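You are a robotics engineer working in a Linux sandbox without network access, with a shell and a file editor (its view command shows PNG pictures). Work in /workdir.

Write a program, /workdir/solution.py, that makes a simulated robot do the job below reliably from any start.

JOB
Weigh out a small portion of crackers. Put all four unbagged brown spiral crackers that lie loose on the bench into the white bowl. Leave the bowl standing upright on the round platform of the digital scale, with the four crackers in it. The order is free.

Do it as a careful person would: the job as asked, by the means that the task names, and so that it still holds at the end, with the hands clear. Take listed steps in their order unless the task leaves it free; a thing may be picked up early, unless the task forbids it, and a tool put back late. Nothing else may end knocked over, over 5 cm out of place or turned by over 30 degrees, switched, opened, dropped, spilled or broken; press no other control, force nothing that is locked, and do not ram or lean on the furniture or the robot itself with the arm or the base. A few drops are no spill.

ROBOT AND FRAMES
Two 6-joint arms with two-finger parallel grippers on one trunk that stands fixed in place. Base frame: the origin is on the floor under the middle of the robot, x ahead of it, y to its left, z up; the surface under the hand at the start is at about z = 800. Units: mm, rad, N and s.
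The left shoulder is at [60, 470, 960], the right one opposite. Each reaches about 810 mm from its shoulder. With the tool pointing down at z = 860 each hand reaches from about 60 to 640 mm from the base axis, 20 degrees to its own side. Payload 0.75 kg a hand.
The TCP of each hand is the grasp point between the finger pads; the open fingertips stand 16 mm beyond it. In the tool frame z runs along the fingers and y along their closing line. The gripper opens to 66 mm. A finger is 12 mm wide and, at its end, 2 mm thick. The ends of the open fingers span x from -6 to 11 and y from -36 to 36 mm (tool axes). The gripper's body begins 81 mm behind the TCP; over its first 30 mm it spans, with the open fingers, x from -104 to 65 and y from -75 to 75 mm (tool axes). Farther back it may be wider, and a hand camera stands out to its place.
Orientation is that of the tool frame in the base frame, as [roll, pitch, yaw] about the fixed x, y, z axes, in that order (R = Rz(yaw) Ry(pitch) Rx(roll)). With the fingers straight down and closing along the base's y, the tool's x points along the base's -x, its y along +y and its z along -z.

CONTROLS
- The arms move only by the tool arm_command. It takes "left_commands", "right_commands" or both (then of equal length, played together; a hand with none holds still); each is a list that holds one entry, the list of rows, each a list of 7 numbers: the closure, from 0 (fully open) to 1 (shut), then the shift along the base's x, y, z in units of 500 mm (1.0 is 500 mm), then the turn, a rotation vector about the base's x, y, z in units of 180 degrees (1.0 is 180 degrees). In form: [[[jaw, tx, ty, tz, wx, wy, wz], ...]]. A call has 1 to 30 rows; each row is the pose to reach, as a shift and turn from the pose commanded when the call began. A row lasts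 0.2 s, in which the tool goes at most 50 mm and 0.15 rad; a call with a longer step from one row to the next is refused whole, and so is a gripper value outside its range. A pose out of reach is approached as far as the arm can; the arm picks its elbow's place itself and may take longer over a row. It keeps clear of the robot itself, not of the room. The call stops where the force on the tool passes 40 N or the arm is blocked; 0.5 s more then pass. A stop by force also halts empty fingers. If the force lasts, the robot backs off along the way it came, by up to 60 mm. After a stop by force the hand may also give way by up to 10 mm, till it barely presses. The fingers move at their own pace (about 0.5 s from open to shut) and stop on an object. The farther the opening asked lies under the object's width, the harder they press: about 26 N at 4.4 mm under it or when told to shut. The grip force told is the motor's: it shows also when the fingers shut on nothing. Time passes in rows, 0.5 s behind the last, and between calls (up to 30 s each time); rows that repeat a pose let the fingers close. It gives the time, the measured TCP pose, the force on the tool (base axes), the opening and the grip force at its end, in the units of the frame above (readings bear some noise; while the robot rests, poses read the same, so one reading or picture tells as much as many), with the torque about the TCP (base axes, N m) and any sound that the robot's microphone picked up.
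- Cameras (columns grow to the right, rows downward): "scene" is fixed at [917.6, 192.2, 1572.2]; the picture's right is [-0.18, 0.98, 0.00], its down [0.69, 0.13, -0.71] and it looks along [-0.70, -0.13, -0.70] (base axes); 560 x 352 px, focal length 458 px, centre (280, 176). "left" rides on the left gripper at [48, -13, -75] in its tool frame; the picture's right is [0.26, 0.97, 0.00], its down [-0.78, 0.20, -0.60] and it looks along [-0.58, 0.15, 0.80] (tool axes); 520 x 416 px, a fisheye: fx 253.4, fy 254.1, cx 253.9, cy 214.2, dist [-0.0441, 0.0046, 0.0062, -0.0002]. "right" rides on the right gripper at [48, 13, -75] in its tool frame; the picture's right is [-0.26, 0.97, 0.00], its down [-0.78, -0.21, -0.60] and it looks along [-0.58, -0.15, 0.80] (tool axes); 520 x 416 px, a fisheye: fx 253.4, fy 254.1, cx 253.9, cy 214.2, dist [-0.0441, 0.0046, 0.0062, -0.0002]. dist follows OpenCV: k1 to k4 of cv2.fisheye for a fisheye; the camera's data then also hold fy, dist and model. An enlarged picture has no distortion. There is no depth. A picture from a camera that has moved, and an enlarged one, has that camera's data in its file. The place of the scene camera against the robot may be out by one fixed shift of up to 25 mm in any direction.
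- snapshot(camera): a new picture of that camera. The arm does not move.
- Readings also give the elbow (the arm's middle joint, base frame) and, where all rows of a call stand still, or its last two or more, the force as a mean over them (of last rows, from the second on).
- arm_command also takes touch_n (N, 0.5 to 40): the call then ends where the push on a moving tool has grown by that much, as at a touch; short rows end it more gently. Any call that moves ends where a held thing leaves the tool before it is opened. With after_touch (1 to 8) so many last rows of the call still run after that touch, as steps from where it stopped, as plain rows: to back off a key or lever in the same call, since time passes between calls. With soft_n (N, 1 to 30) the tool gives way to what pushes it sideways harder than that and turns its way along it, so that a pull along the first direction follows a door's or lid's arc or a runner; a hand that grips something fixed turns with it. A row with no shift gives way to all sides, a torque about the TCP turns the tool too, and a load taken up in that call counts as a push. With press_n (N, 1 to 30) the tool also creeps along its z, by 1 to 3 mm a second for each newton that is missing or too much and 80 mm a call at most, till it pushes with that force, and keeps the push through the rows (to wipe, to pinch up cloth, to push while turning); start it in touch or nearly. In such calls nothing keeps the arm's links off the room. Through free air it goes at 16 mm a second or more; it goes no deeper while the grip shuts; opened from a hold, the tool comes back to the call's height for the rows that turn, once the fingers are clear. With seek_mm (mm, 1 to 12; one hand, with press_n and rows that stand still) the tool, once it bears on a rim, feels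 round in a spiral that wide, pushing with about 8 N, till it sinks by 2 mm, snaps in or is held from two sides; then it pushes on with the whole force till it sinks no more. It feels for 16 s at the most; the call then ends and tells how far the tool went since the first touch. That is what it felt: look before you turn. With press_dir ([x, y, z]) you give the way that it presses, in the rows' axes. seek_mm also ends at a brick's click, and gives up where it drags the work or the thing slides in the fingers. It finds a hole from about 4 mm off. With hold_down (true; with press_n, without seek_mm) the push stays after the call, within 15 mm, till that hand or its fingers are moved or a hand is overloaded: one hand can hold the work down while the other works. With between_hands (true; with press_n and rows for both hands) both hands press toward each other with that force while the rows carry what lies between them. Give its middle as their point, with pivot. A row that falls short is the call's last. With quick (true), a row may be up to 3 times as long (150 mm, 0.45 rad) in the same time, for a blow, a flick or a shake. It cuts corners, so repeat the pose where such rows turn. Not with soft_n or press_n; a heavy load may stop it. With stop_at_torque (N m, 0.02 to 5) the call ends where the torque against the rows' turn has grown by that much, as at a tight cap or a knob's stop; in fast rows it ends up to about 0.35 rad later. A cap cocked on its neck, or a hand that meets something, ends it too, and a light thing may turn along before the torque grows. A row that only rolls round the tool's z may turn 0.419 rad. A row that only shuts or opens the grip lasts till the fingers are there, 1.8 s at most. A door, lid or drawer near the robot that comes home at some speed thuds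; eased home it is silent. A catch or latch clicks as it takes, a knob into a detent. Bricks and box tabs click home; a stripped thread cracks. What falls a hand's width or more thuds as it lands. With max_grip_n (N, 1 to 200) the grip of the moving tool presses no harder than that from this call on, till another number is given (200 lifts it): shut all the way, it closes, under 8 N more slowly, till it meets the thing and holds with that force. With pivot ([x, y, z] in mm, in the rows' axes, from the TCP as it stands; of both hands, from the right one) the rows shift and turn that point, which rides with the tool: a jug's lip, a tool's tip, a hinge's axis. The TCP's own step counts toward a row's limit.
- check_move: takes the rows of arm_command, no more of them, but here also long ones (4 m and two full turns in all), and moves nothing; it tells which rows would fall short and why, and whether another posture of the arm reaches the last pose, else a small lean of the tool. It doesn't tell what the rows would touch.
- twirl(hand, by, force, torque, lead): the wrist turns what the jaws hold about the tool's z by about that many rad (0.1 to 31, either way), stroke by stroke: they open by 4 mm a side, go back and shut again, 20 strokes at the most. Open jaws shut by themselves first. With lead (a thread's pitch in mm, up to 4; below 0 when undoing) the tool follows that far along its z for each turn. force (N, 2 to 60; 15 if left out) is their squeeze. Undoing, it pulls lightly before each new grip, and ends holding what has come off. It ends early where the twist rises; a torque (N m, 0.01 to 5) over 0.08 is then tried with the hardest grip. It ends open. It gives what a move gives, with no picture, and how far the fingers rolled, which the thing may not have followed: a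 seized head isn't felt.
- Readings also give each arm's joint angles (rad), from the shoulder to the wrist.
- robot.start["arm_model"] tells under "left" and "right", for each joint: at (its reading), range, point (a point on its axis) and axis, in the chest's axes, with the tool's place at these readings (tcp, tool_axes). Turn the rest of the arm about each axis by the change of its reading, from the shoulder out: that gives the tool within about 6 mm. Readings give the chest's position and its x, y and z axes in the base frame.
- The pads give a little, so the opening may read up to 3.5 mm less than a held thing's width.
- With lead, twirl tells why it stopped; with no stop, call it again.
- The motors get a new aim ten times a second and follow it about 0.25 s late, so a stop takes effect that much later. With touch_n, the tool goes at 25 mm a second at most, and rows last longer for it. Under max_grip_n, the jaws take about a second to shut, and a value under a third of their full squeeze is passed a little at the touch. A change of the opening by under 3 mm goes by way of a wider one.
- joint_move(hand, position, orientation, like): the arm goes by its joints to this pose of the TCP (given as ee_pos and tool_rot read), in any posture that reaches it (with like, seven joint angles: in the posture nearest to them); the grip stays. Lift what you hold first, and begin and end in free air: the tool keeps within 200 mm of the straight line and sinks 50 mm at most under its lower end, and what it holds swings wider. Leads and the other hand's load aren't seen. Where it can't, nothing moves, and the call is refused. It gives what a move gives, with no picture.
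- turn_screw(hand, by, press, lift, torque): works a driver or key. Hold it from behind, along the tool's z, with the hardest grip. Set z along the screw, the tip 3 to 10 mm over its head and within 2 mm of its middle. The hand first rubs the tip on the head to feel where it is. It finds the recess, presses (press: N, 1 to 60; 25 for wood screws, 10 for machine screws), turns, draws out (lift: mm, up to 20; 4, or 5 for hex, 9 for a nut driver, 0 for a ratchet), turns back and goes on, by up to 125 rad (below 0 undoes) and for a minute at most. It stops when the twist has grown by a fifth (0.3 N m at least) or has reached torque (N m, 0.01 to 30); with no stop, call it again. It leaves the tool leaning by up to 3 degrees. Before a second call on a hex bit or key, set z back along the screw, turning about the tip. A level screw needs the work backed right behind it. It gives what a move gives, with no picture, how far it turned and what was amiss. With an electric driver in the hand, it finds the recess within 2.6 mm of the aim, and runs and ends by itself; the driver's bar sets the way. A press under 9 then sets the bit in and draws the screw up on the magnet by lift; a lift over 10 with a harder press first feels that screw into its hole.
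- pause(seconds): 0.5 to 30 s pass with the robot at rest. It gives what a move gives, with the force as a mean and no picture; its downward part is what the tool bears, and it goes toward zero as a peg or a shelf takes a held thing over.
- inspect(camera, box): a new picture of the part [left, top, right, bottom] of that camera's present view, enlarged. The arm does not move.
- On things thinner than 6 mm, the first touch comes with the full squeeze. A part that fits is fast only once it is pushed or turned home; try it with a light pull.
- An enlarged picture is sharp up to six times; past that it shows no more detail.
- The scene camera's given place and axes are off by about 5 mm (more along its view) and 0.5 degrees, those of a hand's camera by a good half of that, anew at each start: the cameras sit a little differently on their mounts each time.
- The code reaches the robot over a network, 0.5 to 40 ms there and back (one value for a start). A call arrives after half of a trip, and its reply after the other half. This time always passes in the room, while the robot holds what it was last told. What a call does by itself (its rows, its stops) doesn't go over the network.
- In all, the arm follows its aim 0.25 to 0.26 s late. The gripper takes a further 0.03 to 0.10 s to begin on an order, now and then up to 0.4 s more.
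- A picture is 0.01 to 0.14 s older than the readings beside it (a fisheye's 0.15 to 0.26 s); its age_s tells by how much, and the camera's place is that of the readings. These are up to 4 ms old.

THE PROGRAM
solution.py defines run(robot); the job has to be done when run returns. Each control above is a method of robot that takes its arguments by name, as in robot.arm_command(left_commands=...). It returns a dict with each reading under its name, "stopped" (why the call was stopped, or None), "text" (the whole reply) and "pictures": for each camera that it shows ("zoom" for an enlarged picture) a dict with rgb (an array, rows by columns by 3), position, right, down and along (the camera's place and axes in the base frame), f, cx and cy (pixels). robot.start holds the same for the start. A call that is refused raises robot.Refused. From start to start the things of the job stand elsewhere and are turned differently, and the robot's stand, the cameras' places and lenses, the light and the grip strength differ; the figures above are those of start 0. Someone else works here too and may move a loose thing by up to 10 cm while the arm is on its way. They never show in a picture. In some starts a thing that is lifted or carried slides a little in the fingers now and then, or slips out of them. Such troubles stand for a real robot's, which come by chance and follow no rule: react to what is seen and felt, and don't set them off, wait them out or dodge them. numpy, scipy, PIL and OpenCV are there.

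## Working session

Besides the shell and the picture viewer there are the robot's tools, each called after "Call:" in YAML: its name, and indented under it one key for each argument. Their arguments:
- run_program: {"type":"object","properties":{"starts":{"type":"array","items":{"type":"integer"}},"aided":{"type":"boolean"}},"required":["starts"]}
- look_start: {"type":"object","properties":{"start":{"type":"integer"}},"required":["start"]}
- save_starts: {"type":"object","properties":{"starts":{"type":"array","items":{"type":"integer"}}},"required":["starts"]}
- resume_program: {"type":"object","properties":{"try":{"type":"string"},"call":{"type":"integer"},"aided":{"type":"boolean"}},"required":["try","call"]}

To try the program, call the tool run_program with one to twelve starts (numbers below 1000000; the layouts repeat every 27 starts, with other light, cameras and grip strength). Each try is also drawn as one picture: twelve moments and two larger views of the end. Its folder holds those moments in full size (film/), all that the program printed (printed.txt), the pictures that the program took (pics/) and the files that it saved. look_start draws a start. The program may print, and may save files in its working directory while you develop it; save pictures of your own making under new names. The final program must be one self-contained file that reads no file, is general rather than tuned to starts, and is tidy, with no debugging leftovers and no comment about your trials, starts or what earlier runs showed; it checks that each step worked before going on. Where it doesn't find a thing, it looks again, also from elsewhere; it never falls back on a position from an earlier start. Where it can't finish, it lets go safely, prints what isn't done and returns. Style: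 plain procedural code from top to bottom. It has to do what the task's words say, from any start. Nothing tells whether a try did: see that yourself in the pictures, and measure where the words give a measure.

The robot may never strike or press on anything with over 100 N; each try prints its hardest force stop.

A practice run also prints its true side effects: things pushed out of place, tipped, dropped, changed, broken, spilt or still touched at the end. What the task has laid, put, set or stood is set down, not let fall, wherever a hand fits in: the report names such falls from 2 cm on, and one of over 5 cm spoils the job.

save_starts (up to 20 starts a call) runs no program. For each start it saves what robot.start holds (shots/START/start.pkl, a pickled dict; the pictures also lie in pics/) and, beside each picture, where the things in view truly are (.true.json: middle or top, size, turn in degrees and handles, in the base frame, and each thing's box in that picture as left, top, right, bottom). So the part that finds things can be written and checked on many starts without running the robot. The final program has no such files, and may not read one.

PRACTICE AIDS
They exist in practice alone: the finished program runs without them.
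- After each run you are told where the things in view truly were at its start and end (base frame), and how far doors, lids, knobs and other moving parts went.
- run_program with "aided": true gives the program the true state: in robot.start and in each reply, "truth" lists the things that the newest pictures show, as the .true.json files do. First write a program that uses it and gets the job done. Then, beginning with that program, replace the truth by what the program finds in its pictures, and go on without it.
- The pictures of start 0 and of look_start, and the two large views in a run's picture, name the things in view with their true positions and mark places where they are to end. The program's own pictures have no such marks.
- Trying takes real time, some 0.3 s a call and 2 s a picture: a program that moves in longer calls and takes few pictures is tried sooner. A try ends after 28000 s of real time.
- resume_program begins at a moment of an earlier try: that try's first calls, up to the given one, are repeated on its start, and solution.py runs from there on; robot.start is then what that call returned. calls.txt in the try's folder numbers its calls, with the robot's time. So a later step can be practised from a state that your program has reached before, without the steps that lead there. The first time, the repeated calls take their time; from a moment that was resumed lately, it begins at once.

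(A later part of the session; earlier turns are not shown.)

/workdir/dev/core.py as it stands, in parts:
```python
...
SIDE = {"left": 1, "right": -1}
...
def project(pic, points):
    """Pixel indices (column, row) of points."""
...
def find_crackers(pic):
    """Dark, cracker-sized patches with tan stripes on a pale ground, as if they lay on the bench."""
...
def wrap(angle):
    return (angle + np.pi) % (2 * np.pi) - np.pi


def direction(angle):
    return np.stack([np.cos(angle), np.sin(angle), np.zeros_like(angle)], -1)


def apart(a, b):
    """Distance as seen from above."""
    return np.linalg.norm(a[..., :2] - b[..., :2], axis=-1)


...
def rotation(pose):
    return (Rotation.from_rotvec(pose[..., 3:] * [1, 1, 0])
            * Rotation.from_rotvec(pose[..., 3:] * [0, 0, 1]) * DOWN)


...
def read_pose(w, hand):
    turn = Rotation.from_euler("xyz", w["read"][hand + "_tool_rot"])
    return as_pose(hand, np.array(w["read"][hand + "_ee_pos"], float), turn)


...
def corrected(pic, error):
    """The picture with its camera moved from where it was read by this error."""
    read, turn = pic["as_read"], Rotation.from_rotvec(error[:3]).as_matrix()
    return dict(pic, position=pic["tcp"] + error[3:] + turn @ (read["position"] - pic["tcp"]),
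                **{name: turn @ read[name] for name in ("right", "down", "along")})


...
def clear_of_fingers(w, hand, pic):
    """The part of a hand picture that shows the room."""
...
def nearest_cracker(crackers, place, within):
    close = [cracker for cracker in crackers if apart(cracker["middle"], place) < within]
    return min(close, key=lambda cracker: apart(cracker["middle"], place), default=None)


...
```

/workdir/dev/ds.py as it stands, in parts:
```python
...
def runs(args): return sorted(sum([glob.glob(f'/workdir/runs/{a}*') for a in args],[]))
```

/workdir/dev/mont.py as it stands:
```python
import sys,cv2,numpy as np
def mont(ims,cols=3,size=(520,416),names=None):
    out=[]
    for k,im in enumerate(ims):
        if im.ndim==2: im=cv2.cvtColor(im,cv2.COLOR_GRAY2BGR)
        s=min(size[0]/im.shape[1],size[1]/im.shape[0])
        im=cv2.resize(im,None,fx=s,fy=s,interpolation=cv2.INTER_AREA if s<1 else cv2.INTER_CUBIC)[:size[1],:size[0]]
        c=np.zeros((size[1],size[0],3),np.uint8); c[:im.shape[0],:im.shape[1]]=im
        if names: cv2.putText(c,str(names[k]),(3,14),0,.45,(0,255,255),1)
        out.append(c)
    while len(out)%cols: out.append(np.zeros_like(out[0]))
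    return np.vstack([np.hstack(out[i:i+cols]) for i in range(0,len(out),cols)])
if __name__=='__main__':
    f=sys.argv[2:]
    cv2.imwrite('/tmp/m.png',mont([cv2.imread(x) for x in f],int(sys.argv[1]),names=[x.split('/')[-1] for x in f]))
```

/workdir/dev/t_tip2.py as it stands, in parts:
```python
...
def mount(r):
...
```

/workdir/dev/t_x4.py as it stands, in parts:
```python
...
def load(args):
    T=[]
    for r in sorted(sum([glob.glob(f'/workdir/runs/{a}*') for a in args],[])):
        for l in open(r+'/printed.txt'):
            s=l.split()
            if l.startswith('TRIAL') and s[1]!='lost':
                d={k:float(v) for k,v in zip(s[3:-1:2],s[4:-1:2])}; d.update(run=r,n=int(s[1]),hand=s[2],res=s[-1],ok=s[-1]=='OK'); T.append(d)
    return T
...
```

```bash
cd /workdir/dev; cat x2.py; echo ------; cat x4.py; echo ------; cat t_tip2.py; echo -----; cat p9_dev.py; echo ----; cat t_x4.py t_x4b.py t_pad.py t_pad2.py t_pad3.py common.py ds.py
```

```text
def touch_only(w, hand, goal):
    for height in (14, 7):
        home_in(w, hand, shifted(goal, [0, 0, height]), 5.0)
    lags, frictions = [read_pose(w, hand)[2] - w["aim"][hand][2]], []
    while true_pose(w, hand)[2] > goal[2] - 14 and len(lags) < 45:
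        send(w, hand, np.tile(shifted(w["aim"][hand], [0, 0, -1.5]), (3, 1)))
        lags.append(read_pose(w, hand)[2] - w["aim"][hand][2])
        force = w["read"].get(hand + "_mean force", w["read"][hand + "_wrist_force"])[2]
        friction = max(np.median(frictions), 5.5) if frictions else 8.5
        if lags[-1] - min(lags[-4:]) > 1.2 and force > friction + 3.5:
            return True
        if lags[-1] - lags[-2] < 0.4:
            frictions.append(force)

def push(w, hand):
    return w["read"].get(hand + "_mean force", w["read"][hand + "_wrist_force"])[2]

def unload(w, hand, to):
    z = read_pose(w, hand)[2]
    for _ in range(6):
        if push(w, hand) > to + 1.5 and read_pose(w, hand)[2] < z + 0.4:
            send(w, hand, np.tile(swung(hand, w["aim"][hand], min(0.0016 * (push(w, hand) - to), 0.02)), (3, 1)))

def trial(w, hand, place, to, grip, lean, ahead):
    cracker = nearest_cracker(note_things(w, look_at(w, hand, place, 120)), place, 90)
    if cracker is None: print("TRIAL lost"); return
    cost, grasp, lean0 = plan_grasp(w, hand, cracker)
    if not np.isfinite(cost): return
    yaw = grasp[5]
    point = backed(grasp, -TIP)[:3] + direction(yaw) * (ahead - np.clip(15 * lean0, -4, 4))
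    point[2] = BENCH + 6 * abs(np.sin(lean))
    g = tip_poses(point, np.array([yaw]), np.array([lean]), np.array([yaw]))
    if not pose_costs(w, hand, g, [1, 40, 80], OPEN)[0] < 12:
        lean = lean0; point[2] = BENCH + 6 * abs(np.sin(lean))
        g = tip_poses(point, np.array([yaw]), np.array([lean]), np.array([yaw]))
    grasp = g[0]
    travel(w, hand, backed(grasp, 70))
    place = cracker["middle"]
    home_in(w, hand, backed(grasp, 30))
    seen = nearest_cracker(loose_crackers(w, look(w, hand)), place, 40) or {"middle": place}
    grasp, place = shifted(grasp, seen["middle"] - place), seen["middle"]
    width = np.ptp(cracker["points"] @ direction(yaw + np.pi / 2))
    touch_only(w, hand, grasp)
    t0 = true_pose(w, hand)
    unload(w, hand, to)
    t1, f = true_pose(w, hand), push(w, hand)
    try:
        g1 = set_gap(w, hand, 0, max_grip_n=grip); n = w["robot"].n
        t2 = true_pose(w, hand)
        rise(w, hand, t0[2] + 22, 10.0)
        g2 = set_gap(w, hand, 0)
        print(f"TRIAL {n} {hand[0]} to {to} grip {grip} lean {np.degrees(lean):.0f} ahead {ahead} | touch {t0[2]-grasp[2]:.1f} up {t1[2]-t0[2]:.1f} F {f:.1f} side {(t2-t1)[:3] @ direction(yaw+np.pi/2):.1f} dz {t2[2]-t1[2]:.1f} | w {width:.0f} gap {g1} {g2} {w['read'][hand+'_finger_force']}", "OK" if g2 > 25 else "FAIL")
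        if g2 > 25:
            home_in(w, hand, shifted(t0, [0, 0, 8])); home_in(w, hand, shifted(t0, [0, 0, 5])); home_in(w, hand, shifted(t0, [0, 0, 1]))
    except RuntimeError as e:
        print(f"TRIAL {w['robot'].n} {hand[0]} to {to} grip {grip} lean {np.degrees(lean):.0f} ahead {ahead} STOP", str(e)[:70])
    set_gap(w, hand, OPEN)
    move(w, hand, backed(true_pose(w, hand), 80))
    return place

def next_step(w):
    survey(w, False)
    rng = np.random.default_rng(int(abs(w["robot"].start["left_ee_pos"][0]) * 10))
    for cracker in list(w["loose"]):
        hand = "left" if cracker["middle"][1] > 100 else "right"
        place = cracker["middle"]
        for v in VARIANTS(rng):
            if place is not None: place = trial(w, hand, place, *v)
    return False

def VARIANTS(rng):
    V = [(-1, 12, 0, 0), (-4.5, 12, 0, 0), (-4.5, 7, 0, 0), (-4.5, 20, 0, 0), (-4.5, 12, 0, 8), (-4.5, 12, 0, -8), (-4.5, 12, 0.45, 4), (-4.5, 12, -0.45, -4)]
    return V
------


def touch_only(w, hand, goal):
    for height in (14, 7):
        home_in(w, hand, shifted(goal, [0, 0, height]), 5.0)
    lags, frictions = [read_pose(w, hand)[2] - w["aim"][hand][2]], []
    while true_pose(w, hand)[2] > goal[2] - 14 and len(lags) < 45:
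        send(w, hand, np.tile(shifted(w["aim"][hand], [0, 0, -1.5]), (3, 1)))
        lags.append(read_pose(w, hand)[2] - w["aim"][hand][2])
        force = w["read"].get(hand + "_mean force", w["read"][hand + "_wrist_force"])[2]
        friction = max(np.median(frictions), 5.5) if frictions else 8.5
        if lags[-1] - min(lags[-4:]) > 1.2 and force > friction + 3.5:
            return True
        if lags[-1] - lags[-2] < 0.4:
            frictions.append(force)

def push(w, hand):
    return w["read"].get(hand + "_mean force", w["read"][hand + "_wrist_force"])[2]

def unload(w, hand, to):
    z = read_pose(w, hand)[2]
    for _ in range(6):
        if push(w, hand) > to + 1.5 and read_pose(w, hand)[2] < z + 0.4:
            send(w, hand, np.tile(swung(hand, w["aim"][hand], min(0.0016 * (push(w, hand) - to), 0.02)), (3, 1)))

def rolled(hand, pose, a):
    return as_pose(hand, pose[:3], Rotation.from_rotvec(direction(pose[5]) * a) * rotation(pose))

def trial(w, hand, place, home, v):
    to, grip, lean, ahead, roll, dyaw = v
    cracker = nearest_cracker(loose_crackers(w, look(w, hand)), place, 60)
    if cracker is None: cracker = nearest_cracker(note_things(w, look_at(w, hand, place, 160)), place, 90)
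    if cracker is None: print("TRIAL lost"); return
    place = cracker["middle"]
    yaws = bearing(hand, place) + np.arange(-1.57, 1.57, 0.05)
    yaw = yaws[np.ptp(cracker["points"] @ direction(yaws + np.pi / 2).T, axis=0).argmin()] + dyaw
    across = (cracker["points"] - place) @ direction(yaw + np.pi / 2)
    strip = across[abs((cracker["points"] - place) @ direction(yaw)) < 10]
    point = place + direction(yaw) * ahead + direction(yaw + np.pi / 2) * (strip.max() + strip.min()) / 2
    point[2] = BENCH + 6 * abs(np.sin(lean))
    g = tip_poses(point, np.array([yaw]), np.array([lean]), np.array([yaw]))
    if not pose_costs(w, hand, g, [1, 40, 80], OPEN)[0] < 12: return place
    grasp = rolled(hand, g[0], roll)
    move(w, hand, backed(grasp, 55))
    home_in(w, hand, backed(grasp, 30))
    seen = nearest_cracker(loose_crackers(w, look(w, hand)), place, 40) or {"middle": place}
    grasp, place = shifted(grasp, seen["middle"] - place), seen["middle"]
    touch_only(w, hand, shifted(grasp, [0, 0, w.get("dz" + hand, 3) - 2]))
    t0 = true_pose(w, hand); w["dz" + hand] = t0[2] - grasp[2]
    opts = {"press_n": 1} if to == 99 else {}
    unload(w, hand, 1 if to == 99 else to)
    t1, f = true_pose(w, hand), push(w, hand)
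    head = f"{hand[0]} to {to} grip {grip} lean {np.degrees(lean):.0f} ahead {ahead:.0f} roll {np.degrees(rotation(t1).apply([0,1,0])[2]):.1f} dyaw {np.degrees(dyaw):.0f} touch {t0[2]-grasp[2]:.1f} up {t1[2]-t0[2]:.1f} F {f:.1f}"
    n = w["robot"].n + 1
    try:
        g1 = set_gap(w, hand, 0, max_grip_n=grip, **opts)
        t2 = true_pose(w, hand)
        head += f" side {(t2-t1)[:3] @ direction(yaw+np.pi/2):.1f} dz {t2[2]-t1[2]:.1f} w {np.ptp(strip):.0f} gap {g1}"
        if opts: w["aim"][hand] = w["aim"][hand]
        rise(w, hand, t0[2] + 20, 10.0)
        g2 = set_gap(w, hand, 0)
        print(f"TRIAL {n} {head} gap2 {g2} force {w['read'][hand+'_finger_force']}", "OK" if g2 > 25 else "FAIL"); head = None
        if g2 > 25:
            t0 = shifted(t0, home - place)
            home_in(w, hand, shifted(t0, [0, 0, 8])); home_in(w, hand, shifted(t0, [0, 0, 5])); home_in(w, hand, shifted(t0, [0, 0, 2]))
            place = home
    except RuntimeError as e:
        if head: print(f"TRIAL {n} {head} STOP")
        print("STOPPED", str(e)[:90])
    w["gap"][hand] = OPEN
    try: set_gap(w, hand, OPEN, max_grip_n=200) if 0 else set_gap(w, hand, OPEN)
    except RuntimeError: pass
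    move(w, hand, backed(true_pose(w, hand), 90))
    return place

def next_step(w):
    survey(w, False)
    rng = np.random.default_rng(int(abs(w["robot"].start["left_ee_pos"][0]) * 10))
    for cracker in list(w["loose"]):
        hand = "left" if cracker["middle"][1] > 100 else "right"
        home = place = cracker["middle"]
        look_at(w, hand, place, 110)
        for _ in range(14):
            v = (rng.choice([6, 2, -2]), int(rng.choice([8, 12, 18])), np.radians(rng.choice([-10, -5, 0, 5, 10])), rng.uniform(-1, 11),
                 np.radians(rng.choice([-1.5, 0, 0, 1.5])), np.radians(rng.uniform(-40, 40)))
            if place is not None: place = trial(w, hand, place, home, v)
    return False
------
from ds import *
import cv2
from scipy import ndimage
from common import load
X,Y=np.meshgrid(np.arange(-8,20,.2),np.arange(22,46,.2),indexing='ij')
def tipview(read,h,pic):
    pose=C.read_pose({'read':read},h); R=C.rotation(pose).as_matrix()
    return np.array([cv2.remap((pic['rgb']/C.bench_white(pic)).astype(np.float32).max(2),C.project(pic,pose[:3]+np.stack([X,s*Y,0*X+16],-1)@R.T).astype(np.float32),None,cv2.INTER_LINEAR) for s in (1,-1)])
def corners(V):
    out=[]
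    for v,s in zip(V,(1,-1)):
        gx,gy=np.gradient(cv2.GaussianBlur(v,(0,0),2))
        score=(ndimage.uniform_filter1d(gx,15,1,origin=-7).clip(0)*ndimage.uniform_filter1d(-gy,41,0,origin=20).clip(0))
        i=score.argmax()
        out.append((X.flat[i],s*Y.flat[i],s*Y.flat[i]))
    return np.array(out)
def mount(r):
    L=pickle.load(open(r+'/log.pkl','rb')); M={}
    for h in C.SIDE:
        V=[];read=None
        for k,a,R in L[:20]:
            if k!='snapshot': read=R
            elif a['camera']==h: V.append(tipview(read,h,R['pictures'][h]))
        M[h]=corners(np.max(V,0)), [corners(v) for v in V]
    return M
if __name__=='__main__':
    A=np.array([corners(tipview(st,h,st['pictures'][h])) for s in range(40) for st in [load(s)] for h in C.SIDE])
    for nm,v in (('x',A[:,:,0].mean(1)),('dx',A[:,0,0]-A[:,1,0]),('y',A[:,:,1].mean(1)),('gap',A[:,0,1]-A[:,1,1]),('gapc',A[:,0,2]-A[:,1,2]),('d',A[:,0,2]-A[:,1,2]-A[:,0,1]+A[:,1,1])): print(nm,np.percentile(v,[0,10,50,90,100]).round(1),v.mean().round(2))
    for r in runs(['012','016']):
        for h,(c,each) in mount(r).items():
            t=[float(m) for m in re.findall(r'TRIAL \d+ '+h[0]+r' .* lean -?0 .*touch (\S+)',open(r+'/printed.txt').read())]
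            print(r[-11:],h[0],c[:,0].round(1),c[:,1].mean().round(1),(c[0,1]-c[1,1]).round(1),[float((e[0,1]-e[1,1]).round(1)) for e in each],[float(e[:,0].mean().round(1)) for e in each],'dz',round(91*(66/(c[0,1]-c[1,1])-1),1),'touch',np.round(np.mean(t),1) if t else '')
-----


# ======== DEV ========
import pickle, time, traceback
np.set_printoptions(suppress=True, linewidth=220, precision=1)
_LOG = []; _W = {}
def _fmt(p): return f"{np.round(p[:3],1)} {np.round(np.degrees(p[3:]),1)}"
class _Rob:
    def __init__(s, r): s._r = r; s.start = r.start; s.Refused = r.Refused; s.n = 0; _LOG.append(('start', {}, r.start))
    def __getattr__(s, k):
        def f(**a):
            s.n += 1
            r = getattr(s._r, k)(**a); _LOG.append((k, a, r))
            if r.get('truth') and k == 'snapshot':
                t = [(x['name'][:6], [int(v) for v in x['centre']], x['tilt']) for x in r['truth'] if x['name'] in ('spiral cracker', 'weighing bowl')]
                new = [x for x in t if x not in _W.setdefault('t', [])]
                if new: print('      TRUTH', new); _W['t'] += new
            return r
        return f
def _wrap(name, post):
    g = globals(); f = g.get(name)
    if f is None: return
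    def h(*a, **k):
        if post is None: print(f"[{a[0]['robot'].n} t={a[0]['read']['time_s']}] {name}", *[np.round(x, 2) if isinstance(x, (np.ndarray, float)) else x for x in a[1:] if not isinstance(x, dict)])
        r = f(*a, **k)
        if post: post(r, *a, **k)
        return r
    g[name] = h
def _send(r, w, hand, poses, **k):
    R = w['read']; print(f"    .{w['robot'].n} {hand[0]} true {_fmt(true_pose(w,hand))} lag {_fmt(read_pose(w,hand)-w['aim'][hand])} F {np.array(R.get(hand+'_mean force',R[hand+'_wrist_force']))} gap {R[hand+'_finger_gap']} {R[hand+'_finger_force']}", *[l for l in R['text'].split('\n') if 'sound' in l or 'heard' in l])
def _look(r, w, hand):
    e = pose_error(w, hand, True); n = len(w['views']) - 1
    print(f"  [{w['robot'].n}] look {hand} err {np.degrees(e[:3])} {e[3:]} links {sum(f[1]==n for f in w['features'])} {sum(f[1]==n for f in w['marks'])}")
_wrap('send', _send); _wrap('look', _look)
_wrap('find_ring', lambda r, pic, rad, *a, **k: print(f"      ring {rad} {r[0]:.2f} {r[1]}") if r[0] > .3 and not pic.get('quiet') else 0)
_wrap('note_things', lambda r, w, pic: print('   things bowl', w['bowl'], 'plat', w['platform'], 'loose', *[c['middle'] for c in w['loose']], [len(c['points']) for c in r]))
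_wrap('find_jar', lambda r, p: print('   jar', r))
_wrap('brown_in_bowl', lambda r, *a: print('   brown', r))
_wrap('nearest_cracker', lambda r, c, p, within: print('   cracker', r and (r['middle'], len(r['points']))) if within == 40 else 0)
import sys
def _top(): return not sys._getframe(3).f_code.co_name.startswith(('hand_for', '<genexpr'))
_wrap('plan_grasp', lambda r, *a: print('   grasp', _fmt(r[1]), round(r[0], 1)) if _top() else 0)
_wrap('plan_release', lambda r, *a: print('   release', a[1], _fmt(r[1]), round(r[0], 1)) if _top() else 0)
_wrap('plan_carry', lambda r, *a: print('   carry', a[1], _fmt(r[1]), _fmt(r[2]), round(r[0], 1)) if _top() else 0)
_wrap('hand_for_cracker', lambda r, w, c: print('   option', c['middle'], w['bowl'], round(r[0], 1), r[1]))
for _n in ('survey', 'pick_cracker', 'lay_in_bowl', 'take_bowl', 'set_down', 'touch_down', 'let_go', 'recover', 'check_bowl'): _wrap(_n, None)
_run = run
def run(robot):
    t = time.process_time()
    try: _run(_Rob(robot))
    except Exception: traceback.print_exc(file=__import__('sys').stdout); print('CRASH')
    finally: pickle.dump(_LOG, open('log.pkl', 'wb'))
    print('cpu', round(time.process_time() - t)); print(' ' * 3000)
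----
import sys,re,glob,numpy as np
def load(args):
    T=[]
    for r in sorted(sum([glob.glob(f'/workdir/runs/{a}*') for a in args],[])):
        for l in open(r+'/printed.txt'):
            s=l.split()
            if l.startswith('TRIAL') and s[1]!='lost':
                d={k:float(v) for k,v in zip(s[3:-1:2],s[4:-1:2])}; d.update(run=r,n=int(s[1]),hand=s[2],res=s[-1],ok=s[-1]=='OK'); T.append(d)
    return T
def table(T,k,edges,f=None):
    v=np.array([f(t) if f else t.get(k,np.nan) for t in T]); ok=np.array([t['ok'] for t in T])
    print(f'{k:7}',*[f"[{a},{b}) {(~ok[m]).sum()}/{m.sum()} |" for a,b in zip(edges,edges[1:]) for m in [(v>=a)&(v<b)]])
if __name__=='__main__':
    T=load(sys.argv[1:]); print(len(T),{r:sum(t['res']==r for t in T) for r in('OK','FAIL','STOP')})
    table(T,'to',[-9,0,4,9,100]);table(T,'grip',[0,6,10,15,30]);table(T,'lean',[-12,-7,-2,2,7,12,30]);table(T,'ahead',[-2,2,5,8,12])
    table(T,'roll',[-3,-1.5,-.8,-.3,.3,.8,1.5,3]);table(T,'dyaw',[0,10,20,30,41,91],lambda t:abs(t['dyaw']));table(T,'up',[-1,0,.2,.5,9]);table(T,'touch',[-20,-3,0,3,6,20])
    for r in sorted({t['run'] for t in T}): print(r[-7:],*[''.join(t['res'][0].replace('O','.') for t in T if t['run']==r and t['hand']==h) for h in 'lr'])
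from t_x4 import *
import pickle,core as C
def enrich(T):
    cache={}
    for t in T:
        r=t['run']
        if r not in cache: cache={r:pickle.load(open(r+'/log.pkl','rb'))}
        L=cache[r]; n=t['n']; h={'l':'left','r':'right'}[t['hand']]
        p=C.read_pose({'read':L[n-1][2]},h)
        c0=min([x for x in L[n-1][2]['truth'] if x['name']=='spiral cracker'],key=lambda x:C.apart(np.array(x['centre']),p))
        t['size']=int(c0['size'][1]); t['rel']=np.degrees(C.wrap(p[5]-np.radians(c0['yaw'])))
        for key,i in (('a',n),('b',n+2)):
            c=[x for x in L[i][2]['truth'] if x['name']=='spiral cracker' and x['size'][:2]==c0['size'][:2]]
            if c: c=c[0]; d=np.array(c['centre'])-c0['centre']; t[key]=(int(d@C.direction(p[5])),int(d@C.direction(p[5]+np.pi/2)),int(d[2]),int(np.degrees(C.wrap(np.radians(c['yaw']-c0['yaw'])))),c['tilt'])
            else: t[key]=(999,0,0,0,0)
        t['mode']='ok' if t['ok'] else 'squirt' if np.hypot(*t['b'][:2])>15 else 'stay'
    return T
if __name__=='__main__':
    T=enrich(load(sys.argv[1:])); pickle.dump(T,open('/tmp/T.pkl','wb'))
    for t in sorted(T,key=lambda t:(t['ok'],t['size'])):
        if abs(t['lean'])<2: print(t['run'][-2:],t['n'],t['hand'],t['size'],*[f"{k} {t.get(k,np.nan):.{d}f}" for k,d in(('to',0),('grip',0),('ahead',0),('roll',1),('rel',0),('side',1),('dz',1),('w',0),('gap',1))],t['a'],t['b'][4],t['res'])
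    for m in('squirt','stay'):
        print(m); U=[dict(t,ok=t['mode']!=m) for t in T]
        table(U,'to',[-9,0,4,9]);table(U,'grip',[6,10,15,30]);table(U,'lean',[-12,-7,-2,2,7,12]);table(U,'ahead',[-2,2,5,8,12]);table(U,'size',[37,38,41,42,45])
        table(U,'roll',[-3,-.8,.8,3]);table(U,'dyaw',[0,10,20,30,41],lambda t:abs(t['dyaw']))
    print(sorted((int(np.hypot(*t['b'][:2])),int(t['grip'])) for t in T if t['mode']=='squirt'))
from t_x2 import *
from scipy import ndimage
def outline(t,k=3.0,h=48):
    pose=t['pose']; c=pose[:3]+C.rotation(pose).apply([0,0,16]); f=C.direction(pose[5]); s=C.direction(pose[5]+np.pi/2)
    a=(np.arange(int(2*h*k))/k-h); P=c+a[:,None,None]*f+a[None,:,None]*s; P[...,2]=803
    im=cv2.remap(t['pic']['rgb'].astype(np.float32),C.project(t['pic'],P).astype(np.float32),None,cv2.INTER_LINEAR)
    cr=C.nearest_cracker(C.find_crackers(t['pic']),c,40)
    if cr is None: return None
    return np.c_[(cr['points']-c)@f,(cr['points']-c)@s]
def gather(r):
    L=pickle.load(open(r+'/log.pkl','rb')); out=[]
    for t in trials(r):
        n=t['n']; h={'l':'left','r':'right'}[t['m'][2]]
        get=lambda i:[x for x in L[i][2].get('truth',[]) if x['name']=='spiral cracker' and tuple(x['size'][:2])==t['size'][:2]]
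        if not get(n) or not get(n-1): continue
        c0,c=get(n-1)[0],get(n)[0]; d=np.array(c['centre'])-c0['centre']; y=t['pose'][5]
        pts=outline(t)
        if pts is None: continue
        out.append(dict(run=r,n=n,hand=h,pts=pts,ok=t['ok'],lean=float(t['m'][5]),grip=float(t['m'][4]),gap=L[n][2][h+'_finger_gap'],ds=d@C.direction(y),dy=d@C.direction(y+np.pi/2)-(np.array(L[n][2][h+'_ee_pos'])-L[n-1][2][h+'_ee_pos'])@C.direction(y+np.pi/2),dyaw=C.wrap(np.radians(c['yaw']-c0['yaw'])),size=t['size'][1],line=t['line'],rel=C.wrap(y-np.radians(c0['yaw'])),tilt=c['tilt']))
    return out
if __name__=='__main__':
    from multiprocessing import Pool
    pickle.dump(sum(Pool(2).map(gather,runs(sys.argv[2:])),[]),open(sys.argv[1],'wb'))
import pickle,numpy as np
G=[g for g in pickle.load(open('/tmp/G.pkl','rb')) if g['ok'] and abs(g['lean'])<6]
print(len(G))
def final(g):
    p=g['pts']; m=p.mean(0); a=g['dyaw']; R=np.array([[np.cos(a),-np.sin(a)],[np.sin(a),np.cos(a)]])
    return (p-m)@R.T+m+[g['ds'],0]
F=[final(g) for g in G]; gap=np.array([g['gap'] for g in G])
for back in range(-14,1,2):
    row=[]
    for front in range(-2,13,2):
        if front<=back: row.append('   -   '); continue
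        w=np.array([np.ptp(p[(p[:,0]>back)&(p[:,0]<front),1]) for p in F]); r=gap-w
        row.append(f"{np.mean(abs(r-np.median(r))):.2f}/{np.median(r):.1f}")
    print(back,*row)
print('centre',np.percentile([g['pts'].mean(0)[0] for g in G],[10,50,90]), np.percentile([g['pts'].mean(0)[1] for g in G],[2,10,50,90,98]))
import pickle,numpy as np,cv2,sys
from mont import mont
G=[g for g in pickle.load(open(sys.argv[1],'rb')) if abs(g['lean'])<float(sys.argv[2])]
rot=lambda a:np.array([[np.cos(a),-np.sin(a)],[np.sin(a),np.cos(a)]])
ims=[];k=6.5;h=36
for mode in (0,1):
  for size in (37,40,41,44):
    acc=np.zeros((int(2*h*k),)*2); GG=[g for g in G if g['size']==size]
    for g in GG:
        m=g['pts'].mean(0); p=(g['pts']-m)@rot(g['rel']).T; a=np.zeros_like(acc); q=np.clip(((p+h)*k).astype(int),0,len(a)-1); a[q[:,1],q[:,0]]=1
        acc+=cv2.morphologyEx(a,cv2.MORPH_CLOSE,np.ones((11,11)))
    im=np.repeat((255-120*acc/len(GG))[...,None],3,2).astype(np.uint8)
    for g in GG:
        m=g['pts'].mean(0)
        if mode==0 and g['ok']:
            for sd in (-1,1):
                seg=np.array([[-11,sd*g['gap']/2],[6,sd*g['gap']/2]])
                seg=(seg-m-[g['ds'],g['dy']])@rot(g['rel']-g['dyaw']).T; q=((seg+h)*k).astype(int)
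                cv2.line(im,q[0],q[1],(0,120,0),1,cv2.LINE_AA); cv2.circle(im,q[0],2,(255,0,0),-1)
        if mode==1:
            seg=(np.array([[-2.5,-30],[-2.5,30]])-m)@rot(g['rel']).T; q=((seg+h)*k).astype(int)
            mv=abs(g['ds'])>5 or abs(g['dyaw'])>.2
            cv2.line(im,q[0],q[1],{(1,0):(0,170,0),(1,1):(0,200,230),(0,1):(0,0,255),(0,0):(255,0,0)}[g['ok'],mv],1,cv2.LINE_AA)
    ims.append(im)
cv2.imwrite('/tmp/m.png',mont(ims,4,(468,468)))
import pickle, json, numpy as np, cv2
def load(s):
    return pickle.load(open(f'/workdir/shots/{s}/start.pkl','rb'))
def truth(s):
    out=[];seen=set()
    for c in ('scene','right','left'):
        for t in json.load(open(f'/workdir/shots/{s}/pics/000_{c}.true.json'))['things']:
            k=(t['name'],tuple(t['centre']))
            if k not in seen: seen.add(k); out.append(t)
    return out
import pickle,re,sys,glob,os,numpy as np,core as C
def looks(r):
    """(call, corrected pic, truth, read) of all pictures of a run"""
    L=pickle.load(open(f'{r}/log.pkl','rb')); txt=open(f'{r}/printed.txt').read()
    errs={int(m[1]):np.r_[np.radians(np.array(m[3].split(),float)),np.array(m[4].split(),float)] for m in re.finditer(r'\[(\d+)\] look (\w+) err \[(.*?)\] \[(.*?)\]',txt)}
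    read=None
    for n,(k,a,R) in enumerate(L):
        if k!='snapshot': read=R; continue
        hand=a['camera']; pic=R['pictures'][hand]; w={'read':read}
        if hand!='scene':
            if n not in errs: continue
            pic=C.corrected(dict(pic,as_read=pic,tcp=C.read_pose(w,hand)[:3],clear=C.clear_of_fingers(w,hand,pic)),errs[n])
        yield n,hand,pic,R.get('truth'),read
def runs(args): return sorted(sum([glob.glob(f'/workdir/runs/{a}*') for a in args],[]))
```

```bash
cd /workdir; ls; ls runs | tail -30; du -sh runs; df -h . | tail -1; nproc; free -g
```

```text
__pycache__
dev
pics
runs
shots
solution.py
start0
005_start0
006_start0
007_start0
008_start0
009_start0
010_start0
010_start1
010_start2
010_start3
011_start0
011_start2
011_start4
011_start5
011_start6
011_start7
012_start2
012_start4
012_start5
012_start6
013_start2
013_start4
013_start6
014_start2
015_start2
016_start12
016_start13
016_start20
016_start21
016_start24
016_start3
2.0G	runs
/dev/vda        252G  3.5G   78G   5% /
2
               total        used        free      shared  buff/cache   available
Mem:               3           0           2           0           0           3
Swap:              0           0           0
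```

View /workdir/start0/pics/000_scene.png

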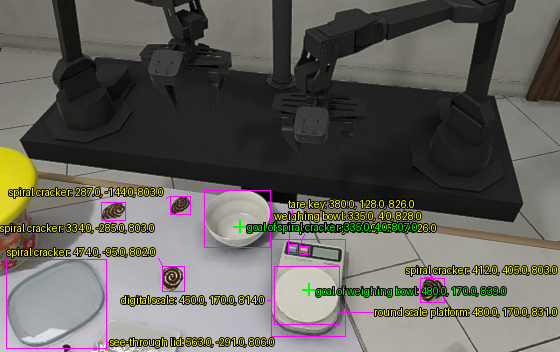

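```bash
cd /workdir/dev; cat pic.py rep.py p.sh sb.sh t_x2.py t_fp.py t_plan.py; grep -n "TRIAL" ../runs/016_start12/printed.txt | head -5; grep -n "look " ../runs/016_start12/printed.txt | head -16
```

```text
import sys,pickle,cv2
sys.path.insert(0,'/workdir/dev')
from mont import mont
# pic.py COLS run:call ...
ims=[];names=[];cache={}
for a in sys.argv[2:]:
    if ':' in a: r,a=a.split(':')
    if r not in cache: cache[r]=pickle.load(open(f'/workdir/runs/{r}/log.pkl','rb'))
    P=cache[r][int(a)][2]['pictures']; ims.append(list(P.values())[0]['rgb'][...,::-1].copy()); names.append(f'{r}:{a}')
cv2.imwrite('/tmp/m.png',mont(ims,int(sys.argv[1]),names=names))
import sys,re,pickle,numpy as np,glob
np.set_printoptions(suppress=True,precision=1)
runs=sorted(sum([glob.glob(f'/workdir/runs/{a}*') for a in sys.argv[1:]],[]),key=lambda r:(r.split('_')[0],int(r.split('start')[-1])))
for r in runs:
    L=pickle.load(open(r+'/log.pkl','rb')); txt=open(r+'/printed.txt').read()
    g=[]
    for i,(k,a,R) in enumerate(L):
        if 'max_grip_n' in a:
            h='left' if 'left_commands' in a else 'right'
            g.append(f"{i}{h[0]}:{R[h+'_finger_gap']}/{R[h+'_finger_force']:.0f}")
    print(r.split('/')[-1],len(L),' '.join(g))
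    last=''
    for l in txt.split('\n'):
        m=re.match(r' *[.\[](\d+)',l)
        if m: last=m[1]
        if re.match('Setback|CRASH|Not done|Done|Trace|\w+Error',l) or 'heard' in l: print('    ',last,l.strip()[:110] if 'heard' not in l else l[l.index('heard'):])
p () 
{ 
    echo "== $1";
    awk -v a=$2 -v b=$3 '{ if (match($0,/^ *[.\[][0-9]+/)) { s=substr($0,RSTART,RLENGTH); gsub(/[^0-9]/,"",s); n=s+0 } if (n>=a && n<=b && $0 !~ /ring/) print }' $1/printed.txt | cut -c1-165
}
# setbacks with context: sb.sh N runs...
n=$1; shift
for r in "$@"; do echo "=== $r"; grep -B$n -E 'Setback|CRASH|Not done|Done' /workdir/runs/$r/printed.txt | cut -c1-170; done
from ds import *
import cv2
from mont import mont
def trials(r):
    txt=open(r+'/printed.txt').read()
    poses={int(m[1]):np.r_[np.array(m[2].split(),float),np.radians(np.array(m[3].split(),float))] for m in re.finditer(r'\.(\d+) [lr] true \[(.*?)\] \[(.*?)\]',txt)}
    LK=[x for x in looks(r) if x[1]!='scene']
    L=pickle.load(open(r+'/log.pkl','rb'))
    for l in txt.split('\n'):
        m=re.match(r'TRIAL (\d+) (\w) to (\S+) grip (\S+) lean (\S+)',l)
        if not m: continue
        n=max(i for i in range(int(m[1])+1) if 'max_grip_n' in L[i][1]); pose=poses[n-1]
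        _,hand,pic,T,_=[x for x in LK if x[0]<n][-1]
        tips=pose[:3]+C.rotation(pose).apply([[x,y,16] for y in(-33,33) for x in(-1.5,10.5)])
        dz=tips[:,2].min()-800; tips[:,2]-=dz
        pic=dict(pic,position=pic['position']-[0,0,dz])
        t=min([t for t in T if t['name']=='spiral cracker'],key=lambda t:C.apart(np.array(t['centre']),pose))
        yield dict(n=n,pic=pic,tips=tips,pose=pose,ok=l.endswith('OK'),size=tuple(t['size']),line=l,m=m,run=r,yaw=t['yaw'])
def crop(t,k=2.0,h=42):
    c=t['tips'].mean(0); f=C.direction(t['pose'][5]); s=C.direction(t['pose'][5]+np.pi/2)
    a=(np.arange(int(2*h*k))/k-h); P=c-a[:,None,None]*f-a[None,:,None]*s; P[...,2]=803
    im=cv2.remap(t['pic']['rgb'],C.project(t['pic'],P).astype(np.float32),None,cv2.INTER_LINEAR)[...,::-1].copy()
    col=(0,200,0) if t['ok'] else (0,0,255)
    for y in (-6,6): cv2.line(im,(0,int((h+y)*k)),(int(2*h*k),int((h+y)*k)),col,1)
    return im
if __name__=='__main__':
    T=sum([list(trials(r)) for r in runs(sys.argv[1:])],[])
    T.sort(key=lambda t:(t['ok'],t['size']))
    cv2.imwrite('/tmp/m.png',mont([crop(t) for t in T],12,(168,168),[f"{t['run'][-1]}:{t['n']} L{t['m'][5]} g{t['m'][4]}" for t in T]))
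from ds import *
import cv2
from mont import mont
from multiprocessing import Pool
def crop(pic,p):
    c,s,_=C.top_view(pic,802.5,0.8,(p[:2]-60,p[:2]+60)); return np.clip(c*200*(0.6+0.4*s[...,None]),0,255).astype(np.uint8)[...,::-1].copy()
def f(r):
    fp=[];fn=[];tp=[]
    for n,hand,pic,T,read in looks(r):
        if T is None: continue
        eye=pic['position']
        cr=[np.array(t['centre']) for t in T if t['name']=='spiral cracker']
        bowl=[np.array(t['centre']) for t in T if t['name']=='weighing bowl']
        F=C.find_crackers(pic); name=r.split('/')[-1].replace('start','')+':'+str(n)
        for c in F:
            d=np.linalg.norm(c['middle']-eye)
            if all(C.apart(C.at_level(eye,t,802.5),c['middle'])>40 for t in cr): fp.append((name+' '+str(c['middle'][:2].astype(int)),crop(pic,c['middle']),c.get('dbg'),d))
            else: tp.append((name,c.get('dbg'),d))
        for t in cr:
            if t[2]<805 and t[2]>790 and (hand=='scene' or C.apart(t,eye)<0.7*(eye[2]-800)) and all(C.apart(t,c['middle'])>40 for c in F) and C.top_view(pic,802.5,2.,(t[:2]-30,t[:2]+30))[1].all(): fn.append((name,crop(pic,t)))
    return fp,fn,tp
if __name__=='__main__':
    R=Pool(2).map(f,runs(sys.argv[1:])); fp,fn,tp=(sum([r[k] for r in R],[]) for k in range(3))
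    print('fp',len(fp),'fn',len(fn),'tp',len(tp)); pickle.dump((fp,fn,tp),open('/tmp/fp.pkl','wb'))
    print([x[0] for x in fp][:60])
    A=fp[:40]+fn[:20]
    if A: cv2.imwrite('/tmp/m.png',mont([x[1] for x in A],10,(150,150),[x[0].split(' ')[0]+('' if ' ' in x[0] else ' FN') for x in A]))
import sys,time; sys.path.insert(0,'.')
from common import *
import core as C
from multiprocessing import Pool
def world(s):
    T=truth(s); st=load(s)
    w={'read':st,'missed':[],'in_bowl':1,'loose':[],'jar':None}
    w['aim']={h:C.read_pose(w,h) for h in C.SIDE}
    g=np.mgrid[-29:30,-22:23].reshape(2,-1).T; g=g[(g[:,0]/28)**2+(g[:,1]/21)**2<1]
    for t in T:
        c=np.array(t['centre'],float)
        if t['name']=='spiral cracker':
            a=np.radians(t.get('turn',t.get('yaw',0))); R=np.array([[np.cos(a),-np.sin(a)],[np.sin(a),np.cos(a)]])
            p=np.c_[g@R.T+c[:2],np.full(len(g),802.5)]; w['loose'].append({'middle':p.mean(0),'points':p})
        if t['name']=='weighing bowl': w['bowl']=np.r_[c[:2],800.]
        if t['name']=='round scale platform': w['platform']=np.r_[c[:2],836.]
        if t['name']=='digital scale': sc=c
        if t['name']=='bucket lid': w['jar']=c
    w['panel']=np.arctan2(*(sc-w['platform'])[1::-1])
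    return w
def f(s):
    w=world(s); t=time.process_time()
    o=[]
    for c in w['loose']:
        a=C.hand_for_cracker(w,c); b=C.hand_for_cracker(dict(w,bowl=w['platform']),c)
        o.append(f"{c['middle'][:2].astype(int)} {a[1][0]}{a[0]:.1f}/{b[1][0]}{b[0]:.1f}")
    b=C.hand_for_bowl(w,w['platform'])
    return f"{s} bowl {w['bowl'][:2]} {b[1][0]}{b[0]:.1f} | "+'  '.join(o)+f" {time.process_time()-t:.1f}s"
if __name__=='__main__':
    print(truth(0)[0])
    for r in Pool(4).map(f,range(27)): print(r)
59:TRIAL 34 r to 6 grip 18 lean -5 ahead 8 roll -1.3 dyaw -18 touch 0.9 up 0.2 F 4.6 side -1.7 dz 0.0 w 40 gap 33.2 gap2 33.2 force 15.6 OK
104:TRIAL 76 r to -2 grip 12 lean 0 ahead 0 roll -1.4 dyaw 18 touch 2.3 up 0.3 F -1.6 side 0.2 dz 0.7 w 37 gap 31.8 gap2 31.8 force 9.8 OK
128:TRIAL 97 r to 6 grip 8 lean -5 ahead 7 roll -1.4 dyaw -26 touch 0.8 up 0.2 F 5.2 side 0.1 dz -0.0 w 38 gap 35.3 gap2 35.3 force 8.7 OK
154:TRIAL 121 r to -2 grip 8 lean 5 ahead 10 roll 0.9 dyaw -32 touch 1.3 up 0.4 F -5.1 side 1.6 dz 1.2 w 42 gap 0.0 gap2 0.0 force 26.6 FAIL
174:TRIAL 137 r to 2 grip 18 lean 5 ahead 3 roll -1.2 dyaw -9 touch 2.4 up 0.1 F 0.5 side 0.7 dz -0.2 w 34 gap 33.9 gap2 33.9 force 16.2 OK
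7:  [3] look left err [0. 0. 0.] [0. 0. 0.] links 0 0
9:  [5] look left err [-0.9  0.5  0.9] [-0.  -1.1 -0. ] links 17 0
11:  [7] look left err [-1.5  0.3  1.9] [ 0.6 -1.2  0.3] links 36 0
13:  [9] look left err [-2.6  0.9  3.2] [ 1.9 -2.5  0.6] links 88 1
16:  [12] look right err [-2.2 -3.8  3.6] [ 2.2 -1.3 -0.2] links 43 0
18:  [14] look right err [-2.9 -2.6  3.5] [-0.5 -0.4 -0.6] links 63 1
20:  [16] look right err [-3.4 -1.5  4.2] [ 0.3 -2.5 -1.3] links 58 3
22:  [18] look right err [-3.1 -0.5  3.2] [ 3.5 -6.1 -1.3] links 94 1
40:  [20] look right err [-2.3 -3.   4.9] [ 2.7 -1.5  1.2] links 136 5
41:  [21] look right err [-2.4 -3.   4.8] [ 3.  -1.1  0.8] links 99 7
44:  [24] look right err [-2.6 -2.9  5.5] [ 1.5 -1.1  0.3] links 94 4
66:  [43] look right err [-2.5 -2.8  5.3] [ 1.8 -0.9 -0. ] links 130 8
69:  [46] look right err [-2.7 -2.6  5.7] [1.4 0.2 2.2] links 125 4
111:  [85] look right err [-2.4 -2.9  5. ] [ 2.7 -0.6  1.5] links 129 13
114:  [88] look right err [-2.6 -2.6  6. ] [ 0.8 -0.9  1. ] links 137 5
135:  [106] look right err [-2.5 -3.   5. ] [ 2.2 -1.3  0.3] links 297 10
```

```bash
cd /workdir/dev; python3 pic.py 3 016_start12:24 46 88 016_start13:24 016_start20:24 016_start21:24 2>&1 | tail -1; grep -h "look " ../runs/016_start{13,20,21}/printed.txt | awk '{print $1}' | head -0; for s in 13 20 21; do grep "look " ../runs/016_start$s/printed.txt | sed -n 9,16p | awk '{printf "%s ",$1}'; echo; done
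```

```text
IndexError: list index out of range
[21] [22] [25] [45] [48] [64] [67] [86] 
[21] [22] [25] [47] [50] [65] [69] [85] 
[21] [22] [25] [45] [48] [66] [69] [85] 
```

```bash
cd /workdir/dev; python3 pic.py 3 016_start12:24 46 88 016_start13:25 016_start20:25 016_start21:25
```

```text
(no output)
```

View /tmp/m.png

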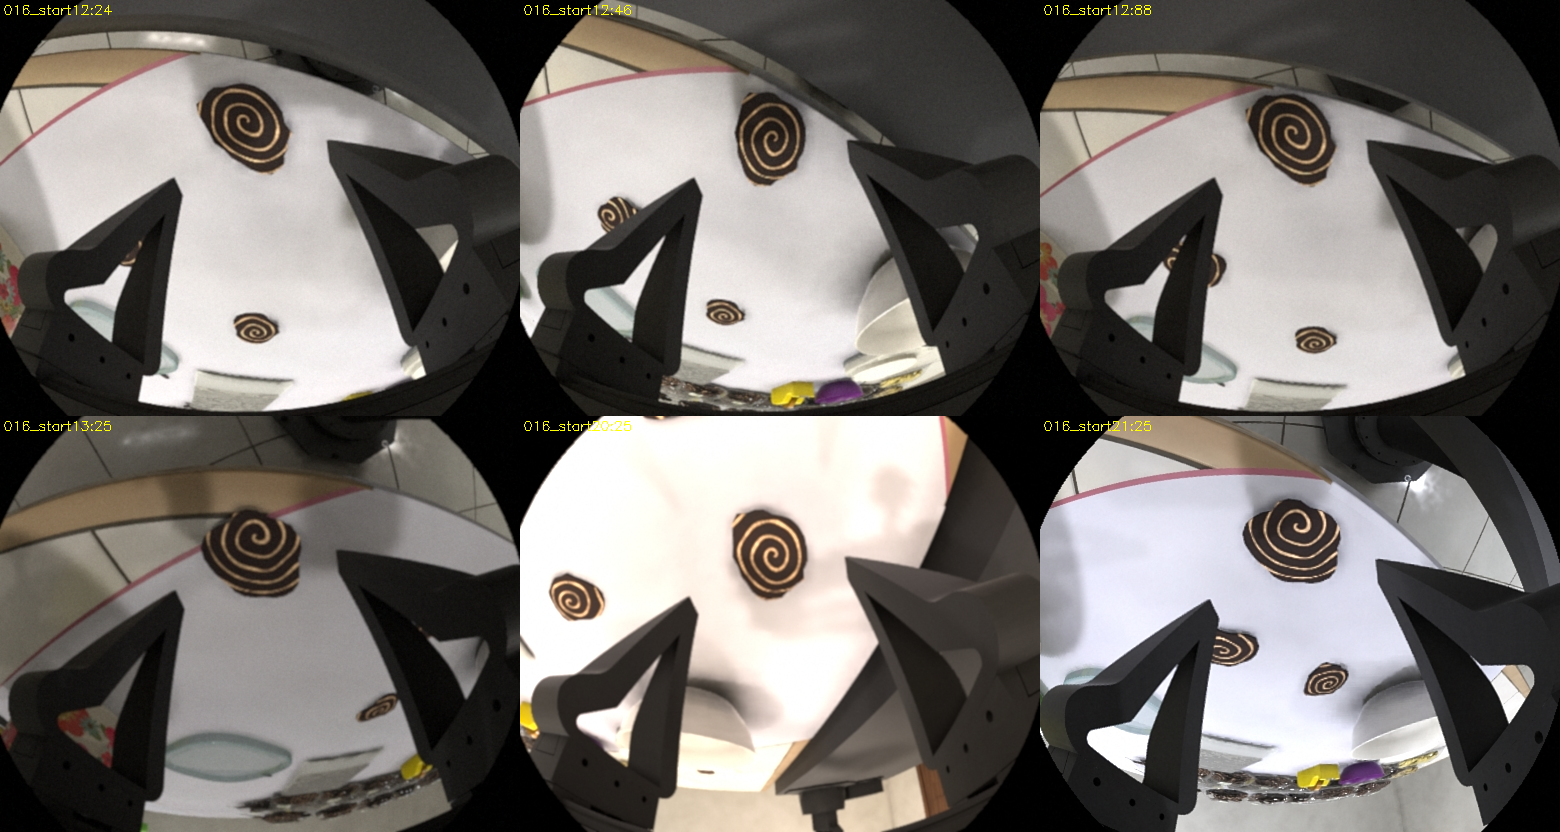

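```bash
cd /workdir/dev; cat > t_q.py <<'E'
from ds import *
import cv2, t_tip2, t_x4
from scipy.spatial.transform import Rotation
TX,GAP=8.4,65.5
def mount_shift(c,eye):
    q=np.array([c[:,0].mean(),c[:,1].mean(),16.]); s=GAP/(c[0,1]-c[1,1])
    return np.array([TX,0,16.])-s*(q-eye)-eye
def gather(r):
    L=pickle.load(open(r+'/log.pkl','rb')); txt=open(r+'/printed.txt').read(); out=[]
    poses={int(m[1]):np.r_[np.array(m[2].split(),float),np.radians(np.array(m[3].split(),float))] for m in re.finditer(r'\.(\d+) [lr] true \[(.*?)\] \[(.*?)\]',txt)}
    M=t_tip2.mount(r); shift={h:np.median([mount_shift(c,np.array([48,-13*C.SIDE[h],-75.])) for c in M[h][1]],0) for h in M}
    for t in t_x4.load([r.split('/')[-1]]):
        if t['run']!=r: continue
        n=t['n']; h={'l':'left','r':'right'}[t['hand']]; pose=poses[n-1]; rd=C.read_pose({'read':L[n-1][2]},h)
        err=np.r_[(C.rotation(pose)*C.rotation(rd).inv()).as_rotvec(),pose[:3]-rd[:3]]
        i=max(i for i in range(n) if L[i][0]=='snapshot'); j=max(j for j in range(i) if L[j][0]!='snapshot'); w={'read':L[j][2]}
        pic=L[i][2]['pictures'][h]; p=C.read_pose(w,h); pic=dict(pic,position=pic['position']+C.rotation(p).apply(shift[h]))
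        pic=C.corrected(dict(pic,as_read=pic,tcp=p[:3],clear=C.clear_of_fingers(w,h,pic)),err)
        tips=pose[:3]+C.rotation(pose).apply([[x,y,16] for y in(-33,33) for x in(-1.5,9)])
        dz=tips[:,2].min()-800; tips[:,2]-=dz; pic=dict(pic,position=pic['position']-[0,0,dz])
        c=tips.mean(0); cr=C.nearest_cracker(C.find_crackers(pic),c,40)
        if cr is None: continue
        f=C.direction(pose[5]); s=C.direction(pose[5]+np.pi/2)
        c0=min([x for x in L[n-1][2]['truth'] if x['name']=='spiral cracker'],key=lambda x:C.apart(np.array(x['centre']),pose))
        c1=[x for x in L[n][2]['truth'] if x['name']=='spiral cracker' and x['size'][:2]==c0['size'][:2]]
        if not c1: continue
        d=np.array(c1[0]['centre'])-c0['centre']
        a=np.arange(-40,40,.4); P=c+a[:,None,None]*f+a[None,:,None]*s; P[...,2]=802.5
        im=cv2.remap(pic['rgb'],C.project(pic,P).astype(np.float32),None,cv2.INTER_LINEAR)
        out.append(dict(t,pts=np.c_[(cr['points']-c)@f,(cr['points']-c)@s],ds=d@f,dy=d@s,turn=C.wrap(np.radians(c1[0]['yaw']-c0['yaw'])),size=int(c0['size'][1]),rel=C.wrap(pose[5]-np.radians(c0['yaw'])),tilt=c1[0]['tilt'],im=im,off=np.array([(np.array(c0['centre'])-c)@f,(np.array(c0['centre'])-c)@s])))
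    return out
if __name__=='__main__':
    G=sum(map(gather,runs(sys.argv[2:])),[]); pickle.dump(G,open(sys.argv[1],'wb')); print(len(G))
    for size in (37,40,41,44): print(size,np.percentile([len(g['pts']) for g in G if g['size']==size],[0,10,50,90,100]))
E
python3 t_q.py /tmp/Q.pkl 016
cat > t_q2.py <<'E'
import pickle,numpy as np,sys
G=[g for g in pickle.load(open(sys.argv[1],'rb')) if g['ok'] and abs(g['lean'])<6]
import cv2
print(len(G))
def hullpts(p):
    h=cv2.convexHull(p.astype(np.float32))[:,0]; return np.vstack([np.linspace(a,b,int(np.linalg.norm(a-b)*3)+2) for a,b in zip(h,np.roll(h,1,0))])
def final(g):
    p=g['pts']; m=p.mean(0); a=g['turn']; R=np.array([[np.cos(a),-np.sin(a)],[np.sin(a),np.cos(a)]])
    return (p-m)@R.T+m+[g['ds'],0]
for hull in (0,1):
  F=[hullpts(final(g)) if hull else final(g) for g in G]; gap=np.array([g['gap'] for g in G])
  for back in range(-10,3,2):
    row=[]
    for front in range(-2,13,2):
        if front<=back: row.append('   -     '); continue
        w=np.array([np.ptp(p[(p[:,0]>back)&(p[:,0]<front),1]) for p in F]); r=gap-w
        row.append(f"{np.mean(abs(r-np.median(r))):.2f}/{np.median(r):4.1f}")
    print(back,*row)
E
python3 t_q2.py /tmp/Q.pkl
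```

```text
227
37 [1426.  1474.7 1514.5 1565.2 1703. ]
40 [1576.  1599.1 1663.  1744.8 1912. ]
41 [1539.  1559.8 1640.  1704.8 1778. ]
44 [1383. 1675. 1766. 1817. 1845.]
82
-10 1.97/-1.2 1.69/-1.6 1.47/-1.6 1.30/-1.9 1.22/-2.0 1.17/-2.0 1.21/-2.1 1.24/-2.1
-8 1.89/-1.0 1.63/-1.3 1.42/-1.4 1.29/-1.6 1.22/-1.7 1.19/-1.8 1.25/-1.9 1.29/-1.9
-6 1.77/-0.4 1.58/-0.7 1.42/-0.9 1.35/-1.3 1.31/-1.3 1.32/-1.5 1.40/-1.6 1.43/-1.6
-4 1.80/ 0.2 1.66/-0.1 1.57/-0.4 1.56/-0.7 1.53/-0.8 1.57/-1.2 1.66/-1.2 1.69/-1.2
-2    -      1.83/ 0.7 1.80/ 0.5 1.83/ 0.1 1.83/-0.0 1.94/-0.3 2.03/-0.4 2.08/-0.5
0    -         -      2.10/ 1.1 2.19/ 0.8 2.26/ 0.4 2.38/ 0.1 2.48/ 0.1 2.54/ 0.1
2    -         -         -      2.68/ 1.7 2.81/ 1.2 2.95/ 1.1 3.05/ 1.1 3.11/ 1.1
-10 1.83/-1.6 1.61/-1.9 1.44/-2.0 1.32/-2.3 1.25/-2.4 1.24/-2.5 1.28/-2.5 1.31/-2.5
-8 1.71/-1.5 1.50/-1.7 1.35/-1.9 1.24/-1.9 1.18/-2.0 1.20/-2.1 1.25/-2.1 1.29/-2.1
-6 1.64/-1.3 1.45/-1.5 1.33/-1.6 1.24/-1.6 1.19/-1.8 1.24/-1.9 1.30/-1.9 1.34/-1.9
-4 1.60/-0.7 1.49/-0.9 1.41/-1.0 1.36/-1.3 1.34/-1.6 1.42/-1.6 1.47/-1.6 1.52/-1.7
-2    -      1.68/-0.3 1.63/-0.7 1.60/-0.8 1.61/-1.3 1.70/-1.3 1.75/-1.3 1.81/-1.4
0    -         -      1.89/ 0.1 1.89/-0.2 1.97/-0.4 2.07/-0.5 2.14/-0.5 2.20/-0.5
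2    -         -         -      2.35/ 0.3 2.47/ 0.3 2.58/ 0.2 2.65/ 0.2 2.71/ 0.2
```

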